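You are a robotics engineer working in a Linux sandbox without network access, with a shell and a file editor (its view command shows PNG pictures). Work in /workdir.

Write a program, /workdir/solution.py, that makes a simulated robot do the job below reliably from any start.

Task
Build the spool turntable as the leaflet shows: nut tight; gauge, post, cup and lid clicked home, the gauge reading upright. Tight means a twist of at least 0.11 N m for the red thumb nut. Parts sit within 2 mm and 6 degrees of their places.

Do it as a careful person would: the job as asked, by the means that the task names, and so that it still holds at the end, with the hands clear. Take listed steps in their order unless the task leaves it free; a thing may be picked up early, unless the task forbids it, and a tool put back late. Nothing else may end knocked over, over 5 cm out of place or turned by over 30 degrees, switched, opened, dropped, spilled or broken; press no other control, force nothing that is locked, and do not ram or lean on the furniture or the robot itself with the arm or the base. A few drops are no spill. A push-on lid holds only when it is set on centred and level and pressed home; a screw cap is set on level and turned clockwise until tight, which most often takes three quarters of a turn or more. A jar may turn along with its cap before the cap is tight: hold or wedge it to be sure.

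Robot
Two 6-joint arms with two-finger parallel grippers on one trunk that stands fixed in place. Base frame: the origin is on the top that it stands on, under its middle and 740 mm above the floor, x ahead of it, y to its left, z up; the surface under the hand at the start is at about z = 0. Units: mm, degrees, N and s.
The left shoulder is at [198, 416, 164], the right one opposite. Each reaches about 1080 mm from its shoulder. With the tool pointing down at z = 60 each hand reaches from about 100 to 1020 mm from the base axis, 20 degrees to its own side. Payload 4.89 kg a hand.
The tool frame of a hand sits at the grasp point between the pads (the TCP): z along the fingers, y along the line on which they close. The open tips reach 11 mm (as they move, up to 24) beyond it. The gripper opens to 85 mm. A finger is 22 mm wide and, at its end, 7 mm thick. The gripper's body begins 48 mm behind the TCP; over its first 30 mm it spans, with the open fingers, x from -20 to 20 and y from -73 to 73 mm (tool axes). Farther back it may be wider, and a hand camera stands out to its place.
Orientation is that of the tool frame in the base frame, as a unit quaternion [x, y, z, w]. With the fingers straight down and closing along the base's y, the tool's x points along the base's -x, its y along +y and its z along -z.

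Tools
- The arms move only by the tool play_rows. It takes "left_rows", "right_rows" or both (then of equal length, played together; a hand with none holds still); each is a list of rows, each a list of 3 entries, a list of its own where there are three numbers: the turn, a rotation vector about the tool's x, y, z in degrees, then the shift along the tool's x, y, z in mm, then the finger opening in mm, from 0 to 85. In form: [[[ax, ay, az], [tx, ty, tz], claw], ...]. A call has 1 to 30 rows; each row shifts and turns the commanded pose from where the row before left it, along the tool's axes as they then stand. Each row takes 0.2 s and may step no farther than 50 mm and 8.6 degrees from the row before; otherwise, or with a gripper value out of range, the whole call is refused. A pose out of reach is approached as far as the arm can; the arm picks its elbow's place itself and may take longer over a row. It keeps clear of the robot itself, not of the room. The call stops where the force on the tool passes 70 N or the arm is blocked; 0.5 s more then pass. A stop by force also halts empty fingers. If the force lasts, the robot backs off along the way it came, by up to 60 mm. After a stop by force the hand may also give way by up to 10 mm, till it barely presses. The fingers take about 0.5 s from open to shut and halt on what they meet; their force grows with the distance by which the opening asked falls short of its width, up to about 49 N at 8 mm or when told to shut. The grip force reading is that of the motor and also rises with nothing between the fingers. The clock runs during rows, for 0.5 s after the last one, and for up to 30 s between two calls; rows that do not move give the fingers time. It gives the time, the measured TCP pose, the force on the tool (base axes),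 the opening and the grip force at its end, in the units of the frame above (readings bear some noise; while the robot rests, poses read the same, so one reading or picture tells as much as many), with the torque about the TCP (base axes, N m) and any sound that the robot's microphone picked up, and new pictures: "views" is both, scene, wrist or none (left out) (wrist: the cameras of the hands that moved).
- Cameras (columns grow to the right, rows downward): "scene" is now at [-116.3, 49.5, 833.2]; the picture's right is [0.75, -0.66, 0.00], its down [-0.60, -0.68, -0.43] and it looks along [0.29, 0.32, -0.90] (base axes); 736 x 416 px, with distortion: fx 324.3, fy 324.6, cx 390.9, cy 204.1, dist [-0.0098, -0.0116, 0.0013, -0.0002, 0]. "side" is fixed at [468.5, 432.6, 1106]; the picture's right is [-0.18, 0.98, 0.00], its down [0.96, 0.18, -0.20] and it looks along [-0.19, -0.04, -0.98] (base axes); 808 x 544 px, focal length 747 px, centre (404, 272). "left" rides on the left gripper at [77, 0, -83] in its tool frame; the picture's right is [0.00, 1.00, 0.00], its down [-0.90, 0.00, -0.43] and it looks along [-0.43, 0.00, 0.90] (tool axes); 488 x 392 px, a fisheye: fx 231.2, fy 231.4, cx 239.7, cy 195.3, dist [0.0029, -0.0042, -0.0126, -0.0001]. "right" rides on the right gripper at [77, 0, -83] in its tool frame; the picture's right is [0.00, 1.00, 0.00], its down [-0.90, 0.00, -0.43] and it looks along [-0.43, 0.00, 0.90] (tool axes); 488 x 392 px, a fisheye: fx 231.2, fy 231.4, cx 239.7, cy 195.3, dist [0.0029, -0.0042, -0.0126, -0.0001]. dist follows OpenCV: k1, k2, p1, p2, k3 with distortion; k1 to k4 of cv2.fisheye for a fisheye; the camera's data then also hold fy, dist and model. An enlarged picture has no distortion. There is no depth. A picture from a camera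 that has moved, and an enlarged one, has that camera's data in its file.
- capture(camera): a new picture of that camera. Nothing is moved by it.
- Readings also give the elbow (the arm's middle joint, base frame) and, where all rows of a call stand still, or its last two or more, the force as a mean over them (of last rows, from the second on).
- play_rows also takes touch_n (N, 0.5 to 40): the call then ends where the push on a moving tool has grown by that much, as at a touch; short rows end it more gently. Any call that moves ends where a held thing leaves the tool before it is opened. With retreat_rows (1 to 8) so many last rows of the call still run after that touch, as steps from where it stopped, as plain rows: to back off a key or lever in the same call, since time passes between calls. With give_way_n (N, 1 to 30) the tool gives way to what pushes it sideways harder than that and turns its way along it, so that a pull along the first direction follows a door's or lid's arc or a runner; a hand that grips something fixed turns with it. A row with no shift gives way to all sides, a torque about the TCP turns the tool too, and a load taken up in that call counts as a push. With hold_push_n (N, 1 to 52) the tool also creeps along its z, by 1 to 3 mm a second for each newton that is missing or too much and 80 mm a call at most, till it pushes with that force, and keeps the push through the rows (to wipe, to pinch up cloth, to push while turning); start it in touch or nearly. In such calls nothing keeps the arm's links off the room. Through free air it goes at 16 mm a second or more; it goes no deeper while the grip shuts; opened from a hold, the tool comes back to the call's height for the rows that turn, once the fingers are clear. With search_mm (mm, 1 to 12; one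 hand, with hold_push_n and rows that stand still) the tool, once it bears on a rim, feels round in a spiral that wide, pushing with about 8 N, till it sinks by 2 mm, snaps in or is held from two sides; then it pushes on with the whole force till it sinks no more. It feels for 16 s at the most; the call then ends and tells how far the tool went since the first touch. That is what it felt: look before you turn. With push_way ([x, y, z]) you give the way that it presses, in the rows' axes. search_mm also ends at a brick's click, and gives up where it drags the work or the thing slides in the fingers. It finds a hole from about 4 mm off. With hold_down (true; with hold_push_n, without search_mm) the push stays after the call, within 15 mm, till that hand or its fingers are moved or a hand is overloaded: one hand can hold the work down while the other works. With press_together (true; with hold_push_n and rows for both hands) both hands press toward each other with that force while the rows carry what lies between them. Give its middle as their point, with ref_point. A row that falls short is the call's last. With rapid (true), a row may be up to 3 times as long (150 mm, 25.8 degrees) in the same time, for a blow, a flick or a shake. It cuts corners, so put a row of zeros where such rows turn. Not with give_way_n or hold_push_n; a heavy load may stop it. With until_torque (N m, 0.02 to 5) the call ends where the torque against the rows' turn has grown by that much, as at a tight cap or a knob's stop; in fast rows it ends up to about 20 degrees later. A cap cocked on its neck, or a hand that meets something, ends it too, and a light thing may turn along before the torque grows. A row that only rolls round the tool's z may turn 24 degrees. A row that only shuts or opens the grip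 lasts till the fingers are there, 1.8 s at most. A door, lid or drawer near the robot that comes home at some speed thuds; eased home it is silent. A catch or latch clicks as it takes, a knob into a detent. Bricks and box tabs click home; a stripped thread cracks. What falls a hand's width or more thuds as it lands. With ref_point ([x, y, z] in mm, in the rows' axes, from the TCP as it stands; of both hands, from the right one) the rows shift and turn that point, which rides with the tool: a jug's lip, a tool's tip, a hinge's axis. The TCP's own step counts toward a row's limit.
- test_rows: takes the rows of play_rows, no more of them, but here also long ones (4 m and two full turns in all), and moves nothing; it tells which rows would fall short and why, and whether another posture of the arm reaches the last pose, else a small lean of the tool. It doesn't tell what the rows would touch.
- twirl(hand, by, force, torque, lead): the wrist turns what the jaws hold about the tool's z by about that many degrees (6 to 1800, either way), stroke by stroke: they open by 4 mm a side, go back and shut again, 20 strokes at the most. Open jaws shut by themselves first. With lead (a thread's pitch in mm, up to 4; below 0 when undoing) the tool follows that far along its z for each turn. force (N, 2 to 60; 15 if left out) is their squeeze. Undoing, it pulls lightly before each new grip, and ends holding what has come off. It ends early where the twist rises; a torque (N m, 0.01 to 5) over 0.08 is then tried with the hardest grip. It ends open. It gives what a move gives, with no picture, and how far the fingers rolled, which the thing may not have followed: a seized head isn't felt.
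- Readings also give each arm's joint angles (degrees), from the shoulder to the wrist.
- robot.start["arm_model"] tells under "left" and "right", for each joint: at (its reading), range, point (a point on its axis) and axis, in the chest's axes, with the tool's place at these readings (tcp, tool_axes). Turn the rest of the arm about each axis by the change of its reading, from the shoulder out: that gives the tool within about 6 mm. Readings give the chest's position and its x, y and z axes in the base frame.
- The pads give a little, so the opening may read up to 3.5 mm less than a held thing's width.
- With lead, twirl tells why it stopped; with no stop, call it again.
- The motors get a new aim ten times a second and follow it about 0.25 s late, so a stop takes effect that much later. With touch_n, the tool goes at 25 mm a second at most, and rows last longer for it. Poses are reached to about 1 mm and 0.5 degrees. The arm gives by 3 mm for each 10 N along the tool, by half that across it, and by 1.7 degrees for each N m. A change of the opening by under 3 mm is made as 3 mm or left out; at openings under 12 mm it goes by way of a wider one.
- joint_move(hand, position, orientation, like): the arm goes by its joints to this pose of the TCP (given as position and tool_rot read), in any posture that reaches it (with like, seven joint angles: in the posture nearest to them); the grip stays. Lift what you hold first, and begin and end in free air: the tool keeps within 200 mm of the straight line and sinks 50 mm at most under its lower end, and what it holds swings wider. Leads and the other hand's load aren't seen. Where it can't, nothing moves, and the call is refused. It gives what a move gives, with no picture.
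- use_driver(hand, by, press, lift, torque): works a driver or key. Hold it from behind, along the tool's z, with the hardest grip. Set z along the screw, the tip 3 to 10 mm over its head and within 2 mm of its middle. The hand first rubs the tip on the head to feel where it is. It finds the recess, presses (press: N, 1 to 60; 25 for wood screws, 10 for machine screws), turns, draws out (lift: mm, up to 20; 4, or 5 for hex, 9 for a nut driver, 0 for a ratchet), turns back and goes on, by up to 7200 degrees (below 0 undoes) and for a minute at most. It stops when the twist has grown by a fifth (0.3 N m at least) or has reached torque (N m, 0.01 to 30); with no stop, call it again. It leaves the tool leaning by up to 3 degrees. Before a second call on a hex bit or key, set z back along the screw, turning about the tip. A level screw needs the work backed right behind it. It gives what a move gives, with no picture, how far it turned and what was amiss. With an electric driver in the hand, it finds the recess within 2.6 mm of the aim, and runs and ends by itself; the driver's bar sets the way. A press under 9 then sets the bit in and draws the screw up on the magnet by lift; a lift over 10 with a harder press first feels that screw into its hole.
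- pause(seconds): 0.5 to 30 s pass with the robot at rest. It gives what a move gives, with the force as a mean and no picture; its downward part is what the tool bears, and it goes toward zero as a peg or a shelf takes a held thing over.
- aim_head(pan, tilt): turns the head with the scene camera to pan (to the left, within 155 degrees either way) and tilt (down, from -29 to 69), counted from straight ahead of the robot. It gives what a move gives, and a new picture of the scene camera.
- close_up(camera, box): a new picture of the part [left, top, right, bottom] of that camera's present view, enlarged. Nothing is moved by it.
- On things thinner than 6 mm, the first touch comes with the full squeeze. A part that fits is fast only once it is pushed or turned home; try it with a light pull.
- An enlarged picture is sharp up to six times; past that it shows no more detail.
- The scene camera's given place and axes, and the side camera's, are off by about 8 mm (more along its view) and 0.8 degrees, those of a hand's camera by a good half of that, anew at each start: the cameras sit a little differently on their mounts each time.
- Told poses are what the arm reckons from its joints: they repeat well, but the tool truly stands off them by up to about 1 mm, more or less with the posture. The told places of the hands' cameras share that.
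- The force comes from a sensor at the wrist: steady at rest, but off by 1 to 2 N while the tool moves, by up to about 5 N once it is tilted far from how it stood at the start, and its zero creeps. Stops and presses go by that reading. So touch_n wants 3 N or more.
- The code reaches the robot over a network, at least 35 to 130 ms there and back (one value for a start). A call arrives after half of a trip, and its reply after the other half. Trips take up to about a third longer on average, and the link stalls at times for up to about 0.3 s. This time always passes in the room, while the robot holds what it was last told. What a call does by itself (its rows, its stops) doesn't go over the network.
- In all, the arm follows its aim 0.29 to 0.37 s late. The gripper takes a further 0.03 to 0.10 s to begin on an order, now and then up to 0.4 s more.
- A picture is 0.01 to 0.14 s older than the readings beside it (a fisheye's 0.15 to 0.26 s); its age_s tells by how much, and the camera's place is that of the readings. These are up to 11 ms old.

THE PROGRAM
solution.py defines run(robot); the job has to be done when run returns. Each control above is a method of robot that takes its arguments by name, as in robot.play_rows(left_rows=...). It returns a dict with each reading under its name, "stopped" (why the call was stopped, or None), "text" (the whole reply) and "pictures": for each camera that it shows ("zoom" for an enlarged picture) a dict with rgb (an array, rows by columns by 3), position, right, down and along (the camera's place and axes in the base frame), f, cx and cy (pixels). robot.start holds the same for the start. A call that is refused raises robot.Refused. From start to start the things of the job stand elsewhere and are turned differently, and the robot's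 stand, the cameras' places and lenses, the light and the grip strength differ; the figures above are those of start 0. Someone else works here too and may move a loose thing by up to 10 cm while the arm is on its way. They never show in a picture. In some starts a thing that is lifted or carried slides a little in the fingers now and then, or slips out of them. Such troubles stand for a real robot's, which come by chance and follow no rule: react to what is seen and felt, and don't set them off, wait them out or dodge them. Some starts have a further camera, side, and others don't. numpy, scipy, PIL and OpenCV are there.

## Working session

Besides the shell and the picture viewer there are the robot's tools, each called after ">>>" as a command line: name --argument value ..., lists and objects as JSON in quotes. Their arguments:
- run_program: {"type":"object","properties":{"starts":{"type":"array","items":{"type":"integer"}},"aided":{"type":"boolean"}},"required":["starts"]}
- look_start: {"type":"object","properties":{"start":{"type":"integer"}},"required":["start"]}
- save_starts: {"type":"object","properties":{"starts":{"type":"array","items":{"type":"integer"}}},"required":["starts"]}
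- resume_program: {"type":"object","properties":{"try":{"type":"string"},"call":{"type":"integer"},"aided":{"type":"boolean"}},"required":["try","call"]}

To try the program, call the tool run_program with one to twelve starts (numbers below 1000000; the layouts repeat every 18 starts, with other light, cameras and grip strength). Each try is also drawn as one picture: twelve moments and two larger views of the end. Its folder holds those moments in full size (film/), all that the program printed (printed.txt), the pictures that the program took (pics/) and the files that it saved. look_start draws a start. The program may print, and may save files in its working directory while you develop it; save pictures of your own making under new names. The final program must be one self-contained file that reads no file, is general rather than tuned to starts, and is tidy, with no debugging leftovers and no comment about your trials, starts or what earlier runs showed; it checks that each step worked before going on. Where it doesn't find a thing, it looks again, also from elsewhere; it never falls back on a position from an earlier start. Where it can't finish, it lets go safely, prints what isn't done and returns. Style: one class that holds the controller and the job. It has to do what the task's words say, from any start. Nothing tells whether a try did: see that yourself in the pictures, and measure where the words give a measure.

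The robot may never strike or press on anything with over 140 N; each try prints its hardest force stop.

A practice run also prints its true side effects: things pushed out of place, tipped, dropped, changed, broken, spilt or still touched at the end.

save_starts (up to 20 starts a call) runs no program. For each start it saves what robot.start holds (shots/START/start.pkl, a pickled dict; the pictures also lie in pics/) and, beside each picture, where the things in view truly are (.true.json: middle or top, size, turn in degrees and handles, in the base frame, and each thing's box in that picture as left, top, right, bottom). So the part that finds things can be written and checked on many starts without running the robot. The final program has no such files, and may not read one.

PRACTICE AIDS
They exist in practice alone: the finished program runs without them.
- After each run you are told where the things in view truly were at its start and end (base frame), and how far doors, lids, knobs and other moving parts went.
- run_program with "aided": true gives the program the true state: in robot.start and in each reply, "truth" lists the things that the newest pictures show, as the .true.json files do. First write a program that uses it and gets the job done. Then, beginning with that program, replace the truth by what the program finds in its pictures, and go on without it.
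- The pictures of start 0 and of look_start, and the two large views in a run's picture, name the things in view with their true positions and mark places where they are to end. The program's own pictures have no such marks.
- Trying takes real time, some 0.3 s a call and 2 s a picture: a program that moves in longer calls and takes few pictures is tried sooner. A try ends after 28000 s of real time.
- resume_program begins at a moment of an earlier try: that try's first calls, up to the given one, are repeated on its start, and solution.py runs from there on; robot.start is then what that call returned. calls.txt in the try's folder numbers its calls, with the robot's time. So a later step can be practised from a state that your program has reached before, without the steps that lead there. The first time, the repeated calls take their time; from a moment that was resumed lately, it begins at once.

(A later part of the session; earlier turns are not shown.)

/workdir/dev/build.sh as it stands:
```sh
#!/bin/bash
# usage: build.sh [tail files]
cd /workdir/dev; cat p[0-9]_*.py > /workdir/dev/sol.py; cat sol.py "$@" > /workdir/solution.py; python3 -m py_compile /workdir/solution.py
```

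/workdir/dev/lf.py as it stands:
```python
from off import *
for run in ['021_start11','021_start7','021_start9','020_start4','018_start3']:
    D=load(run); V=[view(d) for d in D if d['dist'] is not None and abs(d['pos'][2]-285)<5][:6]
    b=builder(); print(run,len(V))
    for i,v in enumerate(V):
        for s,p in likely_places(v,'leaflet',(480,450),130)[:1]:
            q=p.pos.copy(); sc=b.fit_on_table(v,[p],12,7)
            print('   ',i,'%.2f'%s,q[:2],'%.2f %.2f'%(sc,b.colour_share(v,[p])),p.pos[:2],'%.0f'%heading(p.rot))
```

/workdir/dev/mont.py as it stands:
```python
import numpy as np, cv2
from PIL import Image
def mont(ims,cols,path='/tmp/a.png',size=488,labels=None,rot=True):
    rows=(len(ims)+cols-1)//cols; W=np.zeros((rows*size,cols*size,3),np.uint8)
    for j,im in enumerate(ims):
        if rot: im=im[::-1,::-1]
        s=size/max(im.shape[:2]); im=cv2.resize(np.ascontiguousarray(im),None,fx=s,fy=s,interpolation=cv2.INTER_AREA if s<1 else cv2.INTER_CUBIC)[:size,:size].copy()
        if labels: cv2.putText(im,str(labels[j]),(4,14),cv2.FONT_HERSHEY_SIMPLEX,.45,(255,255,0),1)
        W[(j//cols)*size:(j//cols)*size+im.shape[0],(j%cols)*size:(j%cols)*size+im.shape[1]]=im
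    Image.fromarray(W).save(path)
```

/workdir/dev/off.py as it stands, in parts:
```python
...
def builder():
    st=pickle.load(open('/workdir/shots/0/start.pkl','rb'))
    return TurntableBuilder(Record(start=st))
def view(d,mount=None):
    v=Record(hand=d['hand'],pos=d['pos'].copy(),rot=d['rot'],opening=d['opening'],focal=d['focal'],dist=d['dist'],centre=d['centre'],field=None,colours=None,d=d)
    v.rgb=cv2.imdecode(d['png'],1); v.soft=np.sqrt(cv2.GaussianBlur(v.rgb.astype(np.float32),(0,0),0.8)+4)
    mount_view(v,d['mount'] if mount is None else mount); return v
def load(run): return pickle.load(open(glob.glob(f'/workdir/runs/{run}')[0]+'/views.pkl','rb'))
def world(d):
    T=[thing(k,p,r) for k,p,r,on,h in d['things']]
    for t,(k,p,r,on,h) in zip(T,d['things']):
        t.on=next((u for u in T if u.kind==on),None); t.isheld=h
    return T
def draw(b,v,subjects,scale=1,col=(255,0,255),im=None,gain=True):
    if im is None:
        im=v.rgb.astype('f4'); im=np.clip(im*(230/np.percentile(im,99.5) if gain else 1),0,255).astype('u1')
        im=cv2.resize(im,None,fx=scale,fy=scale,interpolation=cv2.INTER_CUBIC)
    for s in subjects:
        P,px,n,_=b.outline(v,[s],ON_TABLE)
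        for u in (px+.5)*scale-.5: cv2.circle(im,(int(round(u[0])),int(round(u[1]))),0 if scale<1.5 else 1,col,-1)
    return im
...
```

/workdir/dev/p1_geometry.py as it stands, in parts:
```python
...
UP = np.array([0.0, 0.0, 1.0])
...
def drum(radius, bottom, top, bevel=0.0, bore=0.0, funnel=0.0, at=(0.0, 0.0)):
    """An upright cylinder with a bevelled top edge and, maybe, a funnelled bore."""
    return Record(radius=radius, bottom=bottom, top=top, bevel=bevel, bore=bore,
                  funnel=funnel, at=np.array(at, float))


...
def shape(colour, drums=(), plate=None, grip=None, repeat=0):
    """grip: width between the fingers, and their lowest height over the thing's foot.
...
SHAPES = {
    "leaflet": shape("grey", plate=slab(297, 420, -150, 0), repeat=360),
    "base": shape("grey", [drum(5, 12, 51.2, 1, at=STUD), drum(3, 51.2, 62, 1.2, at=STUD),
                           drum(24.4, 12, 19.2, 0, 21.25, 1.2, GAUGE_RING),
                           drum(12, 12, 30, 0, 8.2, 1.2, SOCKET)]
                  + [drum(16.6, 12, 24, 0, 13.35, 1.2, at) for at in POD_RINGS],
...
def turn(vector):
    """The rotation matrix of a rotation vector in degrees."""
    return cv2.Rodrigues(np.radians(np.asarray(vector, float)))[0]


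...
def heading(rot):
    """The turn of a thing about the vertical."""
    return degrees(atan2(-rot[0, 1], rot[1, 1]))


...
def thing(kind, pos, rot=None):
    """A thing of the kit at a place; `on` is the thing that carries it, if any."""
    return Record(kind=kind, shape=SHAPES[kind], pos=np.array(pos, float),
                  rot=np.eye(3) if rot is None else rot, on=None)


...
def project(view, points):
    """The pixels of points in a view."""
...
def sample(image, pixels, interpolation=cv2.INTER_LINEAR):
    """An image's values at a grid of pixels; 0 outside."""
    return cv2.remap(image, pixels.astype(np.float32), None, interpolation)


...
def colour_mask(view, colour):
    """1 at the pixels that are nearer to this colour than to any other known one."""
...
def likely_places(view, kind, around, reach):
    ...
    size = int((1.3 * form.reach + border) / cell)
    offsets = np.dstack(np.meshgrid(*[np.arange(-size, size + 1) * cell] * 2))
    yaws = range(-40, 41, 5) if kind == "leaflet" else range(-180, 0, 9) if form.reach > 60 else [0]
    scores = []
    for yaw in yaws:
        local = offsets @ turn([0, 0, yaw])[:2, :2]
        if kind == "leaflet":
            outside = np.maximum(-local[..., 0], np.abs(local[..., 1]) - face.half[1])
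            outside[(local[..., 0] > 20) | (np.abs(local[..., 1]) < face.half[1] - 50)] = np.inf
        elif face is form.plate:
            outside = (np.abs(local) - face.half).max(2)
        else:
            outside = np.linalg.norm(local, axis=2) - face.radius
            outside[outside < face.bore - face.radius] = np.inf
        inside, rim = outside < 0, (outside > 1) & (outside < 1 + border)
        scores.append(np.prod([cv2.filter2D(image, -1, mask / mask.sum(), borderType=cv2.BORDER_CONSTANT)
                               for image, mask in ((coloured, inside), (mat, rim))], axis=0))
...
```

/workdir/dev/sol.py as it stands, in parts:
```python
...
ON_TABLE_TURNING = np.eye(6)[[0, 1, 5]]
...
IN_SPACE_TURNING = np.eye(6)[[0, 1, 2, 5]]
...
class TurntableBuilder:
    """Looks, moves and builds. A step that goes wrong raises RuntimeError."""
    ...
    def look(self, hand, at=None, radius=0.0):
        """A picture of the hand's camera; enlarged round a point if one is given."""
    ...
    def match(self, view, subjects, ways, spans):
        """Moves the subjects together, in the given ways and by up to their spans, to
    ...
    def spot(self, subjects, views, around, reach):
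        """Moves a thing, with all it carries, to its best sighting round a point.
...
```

```bash
cd /workdir/dev; python3 - <<'EOF'
s=open('p1_geometry.py').read()
s=s.replace("""outside[(local[..., 0] > 20) | (np.abs(local[..., 1]) < face.half[1] - 50)] = np.inf""","""outside[local[..., 0] > 20] = np.inf""")
open('p1_geometry.py','w').write(s)
EOF
./build.sh; python3 lf.py 2>&1 | head -70; cat > lf2.py <<'EOF'
from off import *
ims=[]
for run in ['021_start11','021_start9','020_start4','018_start3']:
    D=load(run); V=[view(d) for d in D if d['dist'] is not None and abs(d['pos'][2]-285)<5][:6]
    b=builder(); it=thing('leaflet',np.zeros(3)); b.spot([it],V,(480,450),130); print(it.pos)
    for i in (2,5): ims.append(draw(b,V[i],[it],1.0))
mont(ims,4,size=380,rot=False)
EOF
python3 lf2.py
```

```text
021_start11 6
    0 0.83 [462.52 550.8 ] 0.52 0.95 [462.61 540.48] 3
    1 0.72 [462.52 518.8 ] 0.86 1.00 [466.4  501.75] 3
    2 0.74 [466.52 494.8 ] 0.91 0.97 [468.41 499.43] 3
    3 0.81 [474.25 512.88] 0.76 1.00 [473.57 516.07] 3
    4 0.79 [474.25 456.88] 0.40 0.96 [480.66 471.  ] 7
    5 0.79 [470.25 476.88] 0.86 0.96 [468.7  498.39] 3
021_start7 3
    0 0.96 [490.52 458.8 ] 0.80 0.97 [493.1  458.38] -0
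    1 0.74 [486.52 458.8 ] 0.82 0.00 [489.73 456.48] 0
    2 0.96 [498.52 458.8 ] 0.88 0.98 [497.53 459.83] -0
021_start9 6
    0 0.94 [478.52 490.8 ] 0.78 0.97 [477.91 492.82] 1
    1 0.71 [474.52 494.8 ] 0.77 1.00 [477.61 493.24] 1
    2 0.95 [482.52 490.8 ] 0.79 0.95 [482.38 491.55] 1
    3 0.85 [474.52 502.8 ] 0.80 0.98 [475.51 518.65] 1
    4 0.97 [478.52 498.8 ] 0.81 0.99 [479.94 500.56] 1
    5 0.95 [478.52 498.8 ] 0.69 0.96 [480.61 501.88] 1
020_start4 6
    0 0.88 [478.52 426.8 ] 0.78 0.97 [478.78 423.06] -2
    1 0.68 [474.52 426.8 ] 0.84 1.00 [476.15 423.61] -2
    2 0.88 [478.52 426.8 ] 0.91 0.98 [480.95 425.83] -2
    3 0.75 [482.52 454.8 ] 0.66 0.94 [484.23 461.36] -2
    4 0.86 [478.52 386.8 ] 0.53 0.92 [479.75 385.59] -2
    5 0.87 [478.52 406.8 ] 0.89 0.98 [481.11 427.29] -2
018_start3 6
    0 0.85 [562.52 494.8 ] 0.69 0.98 [566.29 508.54] -2
    1 0.64 [298.52 506.8 ] 0.17 0.55 [297.16 507.69] 1
    2 0.87 [562.52 482.8 ] 0.88 0.96 [566.09 482.38] -2
    3 0.79 [570.52 450.8 ] 0.89 1.00 [572.05 472.95] -2
    4 0.85 [566.52 446.8 ] 0.48 0.97 [573.96 448.14] 3
    5 0.86 [566.52 466.8 ] 0.89 0.98 [566.45 479.64] -2
[468.41 499.43 131.12]
[479.94 500.56 131.12]
[480.95 425.83 131.12]
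[566.45 479.64 131.12]
```

View /tmp/a.png

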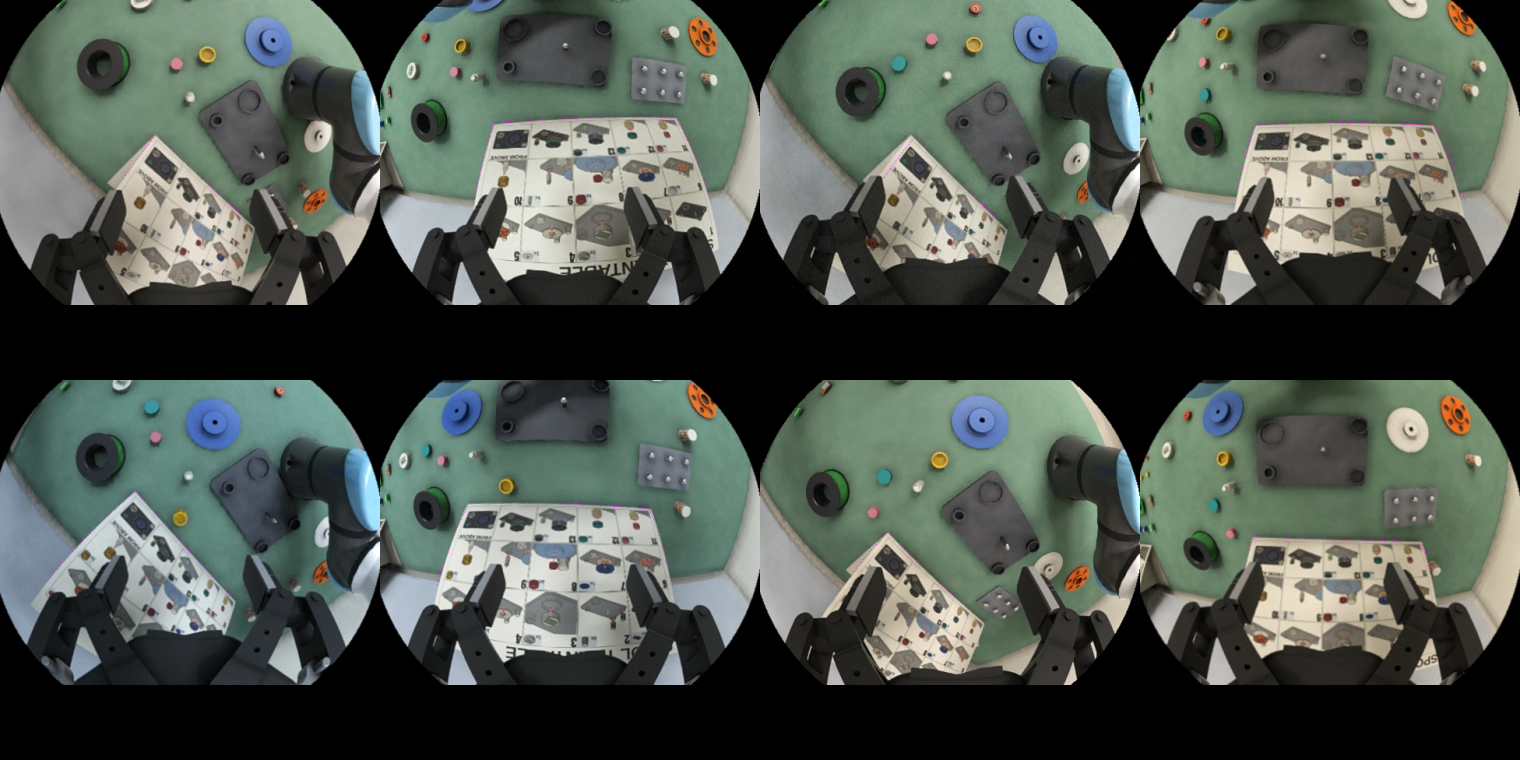

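```bash
cd /workdir/dev; python3 - <<'EOF'
from off import *
ims=[];lab=[]
def add(run,idx,ov=True):
    D=load(run); b=builder()
    for i in idx:
        v=view(D[i]); b.things=world(D[i+1] if i+1<len(D) and D[i+1]['t']==D[i]['t'] else D[i])
        ims.append(draw(b,v,[t for t in b.things if t.kind not in('leaflet','column','mast')] if ov else [],1)); lab.append(f'{run[-7:]} {i}')
for run in ('018_start3','021_start11'):
    D=load(run); print(run,[(i,int(d['t']),next((k for k,p,r,on,h in d['things'] if h),'-')[:3]) for i,d in enumerate(D) if d['dist'] is None][12:])
EOF
```

```text
018_start3 [(18, 106, '-'), (20, 115, '-')]
021_start11 [(21, 166, '-'), (22, 173, '-'), (23, 173, 'pod'), (24, 180, 'pod'), (26, 180, 'pod'), (28, 190, '-'), (29, 199, '-'), (30, 208, '-'), (31, 208, 'pod'), (32, 216, 'pod'), (34, 216, 'pod'), (36, 231, '-'), (38, 274, '-'), (39, 281, '-'), (40, 281, 'gau'), (41, 290, 'gau'), (43, 290, 'gau'), (45, 309, '-'), (47, 347, '-'), (48, 353, '-'), (49, 353, 'rac'), (50, 364, 'rac'), (52, 364, 'rac'), (54, 382, '-'), (55, 391, '-'), (56, 397, '-'), (57, 397, 'cag'), (58, 408, 'cag'), (60, 408, 'cag'), (62, 425, '-'), (63, 432, '-'), (64, 439, '-'), (65, 439, 'bal'), (66, 448, 'bal'), (68, 448, 'bal'), (70, 458, '-'), (71, 467, '-'), (72, 474, '-'), (73, 474, 'bal'), (74, 482, 'bal'), (76, 482, 'bal'), (78, 492, '-'), (79, 500, '-'), (80, 509, '-'), (81, 509, 'bal'), (82, 517, 'bal'), (84, 517, 'bal'), (86, 527, '-'), (87, 534, '-'), (88, 541, '-'), (89, 541, 'bal'), (90, 547, 'bal'), (92, 547, 'bal'), (94, 557, '-'), (95, 564, '-'), (96, 571, '-'), (97, 571, 'bal'), (98, 580, 'bal'), (100, 580, 'bal'), (102, 589, '-'), (103, 598, '-'), (104, 605, '-'), (105, 605, 'bal'), (106, 614, 'bal'), (108, 614, 'bal'), (110, 624, '-'), (115, 704, '-'), (116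, 710, '-'), (117, 710, 'pla'), (118, 722, 'pla'), (120, 722, 'pla'), (122, 737, '-'), (123, 747, '-'), (124, 754, '-'), (125, 754, 'nut'), (126, 765, 'nut'), (128, 765, 'nut'), (130, 864, '-'), (131, 869, '-'), (132, 877, '-'), (133, 877, 'pos'), (134, 883, 'pos'), (136, 883, 'pos'), (138, 899, '-'), (139, 904, '-'), (140, 911, '-'), (141, 911, 'cup'), (142, 921, 'cup'), (144, 921, 'cup'), (146, 939, '-'), (147, 944, '-')]
```

```bash
cd /workdir/dev; cat > mv.py <<'EOF'
# usage: mv.py "{'run':[i,j],..}" cols size [-r]
from off import *
ims=[];lab=[]
for run,idx in eval(sys.argv[1]).items():
    D=load(run); b=builder()
    for i in idx:
        v=view(D[i]); b.things=world(D[i+1] if i+1<len(D) and D[i+1]['t']==D[i]['t'] else D[i])
        ims.append(draw(b,v,[] if '-r' in sys.argv else [t for t in b.things if t.kind not in('leaflet','column','mast')],1)); lab.append(f'{run[-4:]} {i}')
mont(ims,int(sys.argv[2]),size=int(sys.argv[3]),labels=lab,rot=False)
EOF
python3 mv.py "{'018_start3':[18,20],'021_start11':[21,28,63,66,68,70,131,136,138,146]}" 4 370
```

```text
(no output)
```

View /tmp/a.png

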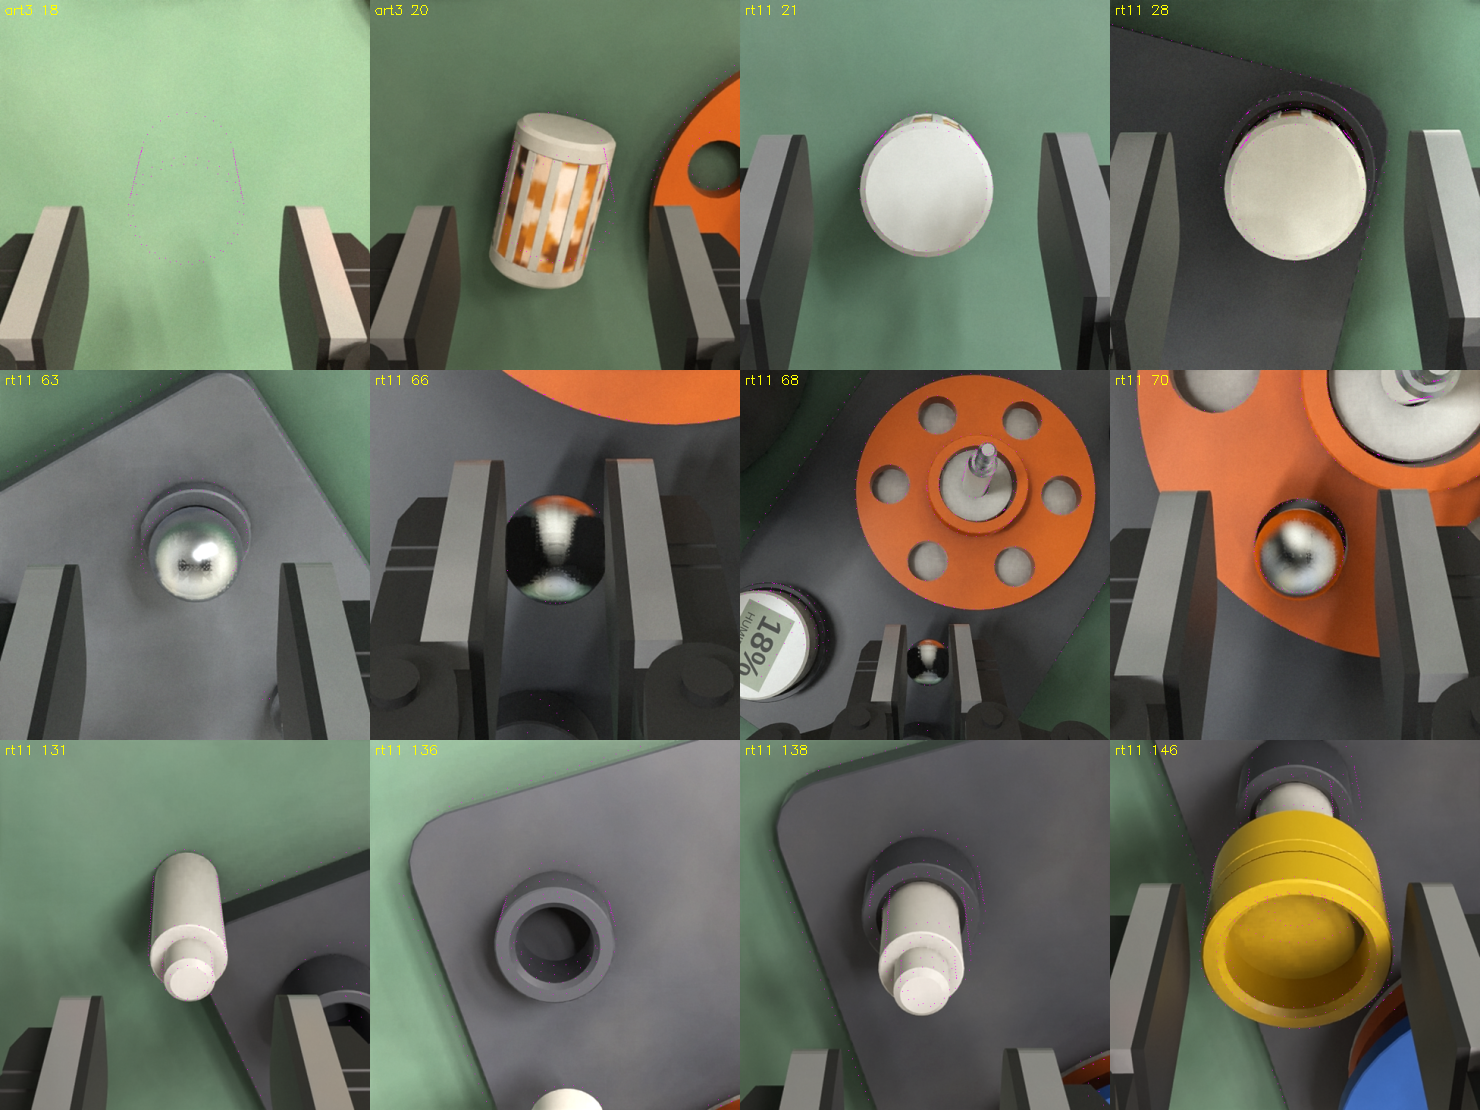

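```bash
cd /workdir/dev; python3 - <<'EOF'
from off import *
# side wall: where the mat ends, from the left camera at the start
for s in range(0,36):
    st=pickle.load(open(f'/workdir/shots/{s}/start.pkl','rb')); b=TurntableBuilder(Record(start=st,capture=lambda camera:st))
    v=b.look('left'); ys=np.arange(800,1300,2.); out=[]
    for x in (60,130,200):
        m=sample(colour_mask(v,'mat'),project(v,np.c_[0*ys+x,ys,0*ys])[None])[0]
        out.append(int(ys[np.argmax(np.cumsum(m-.5))]))
    print(s,st['left_position'][1],out,end=' | ' if s%3<2 else '\n')
D=load('018_start3'); b=builder(); v=view(D[20]); b.things=[]
p0=[t for t in world(D[20]) if t.kind=='pod']; c=min(p0,key=lambda t:np.linalg.norm(t.pos-D[20]['at'])).pos
for lo,hi in ((3,35),(3,34),(4,35),(2,35),(3,36),(4,34),(3.5,35)):
    SHAPES['pod']=shape('grey',[drum(13,hi,40,1.2),drum(12.95,lo,hi),drum(13,1,lo),drum(12,0,1)],grip=(26,19)); r=[]
    for yaw in range(0,360,30):
        rot=turn([0,0,yaw])@turn([0,90,0]); it=thing('pod',c+13*UP-20*rot[:,2],rot)
        sc=b.match(v,[it],ON_TABLE_TURNING,(14,14,18)); r.append((round(sc,2),yaw,round(heading(it.rot))))
    print(lo,hi,sorted(r)[::-1][:4])
EOF
```

```text
0 918.7 [1028, 1026, 1026] | 1 911.3 [1028, 1026, 1026] | 2 921.2 [1032, 1032, 1032]
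3 911.7 [1026, 1026, 1026] | 4 919.6 [1030, 1030, 1030] | 5 922.0 [1028, 1028, 1028]
6 544.8 [928, 1020, 1022] | 7 913.4 [1024, 1026, 1026] | 8 922.6 [1028, 1028, 1030]
9 920.2 [1030, 1030, 1030] | 10 921.0 [1028, 1026, 1024] | 11 915.6 [1026, 1026, 1028]
12 924.6 [1030, 1030, 1030] | 13 472.2 [800, 936, 1030] | 14 915.8 [1034, 1034, 1034]
15 491.7 [800, 916, 1016] | 16 915.9 [1028, 1028, 1026] | 17 912.1 [1034, 1034, 1034]
18 447.2 [800, 914, 1034] | 19 914.0 [1030, 1030, 1032] | 20 915.4 [1032, 1032, 1032]
21 919.1 [1028, 1028, 1026] | 22 914.3 [1032, 1034, 1034] | 23 918.5 [1028, 1028, 1028]
24 531.9 [876, 1004, 1006] | 25 927.0 [1026, 1026, 1026] | 26 912.1 [1030, 1030, 1028]
27 917.9 [1028, 1028, 1030] | 28 923.8 [1030, 1030, 1028] | 29 921.1 [1026, 1024, 1024]
30 925.0 [1032, 1032, 1032] | 31 495.8 [882, 1022, 1030] | 32 920.3 [1034, 1032, 1032]
33 915.5 [1034, 1034, 1034] | 34 918.9 [1030, 1032, 1030] | 35 534.0 [894, 1018, 1028]
3 35 [(0.63, 240, -118), (0.56, 60, 62), (0.5, 150, 152), (0.41, 30, 57)]
3 34 [(0.55, 240, -118), (0.52, 60, 62), (0.5, 150, 152), (0.37, 30, 58)]
4 35 [(0.63, 240, -118), (0.57, 60, 62), (0.48, 150, 152), (0.4, 30, 58)]
2 35 [(0.65, 240, -118), (0.57, 60, 62), (0.44, 150, 152), (0.41, 30, 58)]
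3 36 [(0.56, 240, -118), (0.52, 60, 62), (0.45, 150, 153), (0.38, 330, -27)]
4 34 [(0.56, 60, 62), (0.55, 240, -118), (0.47, 150, 152), (0.35, 30, 57)]
3.5 35 [(0.63, 240, -118), (0.55, 60, 62), (0.49, 150, 152), (0.4, 30, 57)]
```

```bash
cd /workdir/dev; python3 - <<'EOF'
from off import *
D=load('018_start3'); b=builder(); v=view(D[20]); b.things=[]
p0=[t for t in world(D[20]) if t.kind=='pod']; c=min(p0,key=lambda t:np.linalg.norm(t.pos-D[20]['at'])).pos
SHAPES['pod']=shape('grey',[drum(13,35,40,1.2),drum(12.95,3,35),drum(13,1,3),drum(12,0,1)],grip=(26,19))
rot=turn([0,0,240])@turn([0,90,0]); it=thing('pod',c+13*UP-20*rot[:,2],rot)
b.match(v,[it],ON_TABLE_TURNING,(14,14,18)); print(b.match(v,[it],IN_SPACE_TURNING,(2,2,3,3)),it.pos)
# unwrap the side
a=np.radians(np.arange(0,360,1.)); z=np.arange(-3,44,.1)
P=np.dstack([np.outer(0*z+13,np.cos(a)),np.outer(0*z+13,np.sin(a)),np.outer(z,0*a+1)])
W=P@it.rot.T+it.pos; im=sample(v.rgb,project(v,W)); n=(P*[1,1,0])@it.rot.T; im[((v.eye-W)*n).sum(2)<0]=0
for k in range(0,41,5): im[int((k+3)*10),::6]=(255,0,255)
im2=draw(b,v,[it],2); h=im2.shape[0]
mont([im2[h//4:h*7//8,h//6:h*5//6],im[::-1]],2,size=700,rot=False)
EOF
```

```text
0.6253921389579773 [251.56 749.59  14.17]
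```

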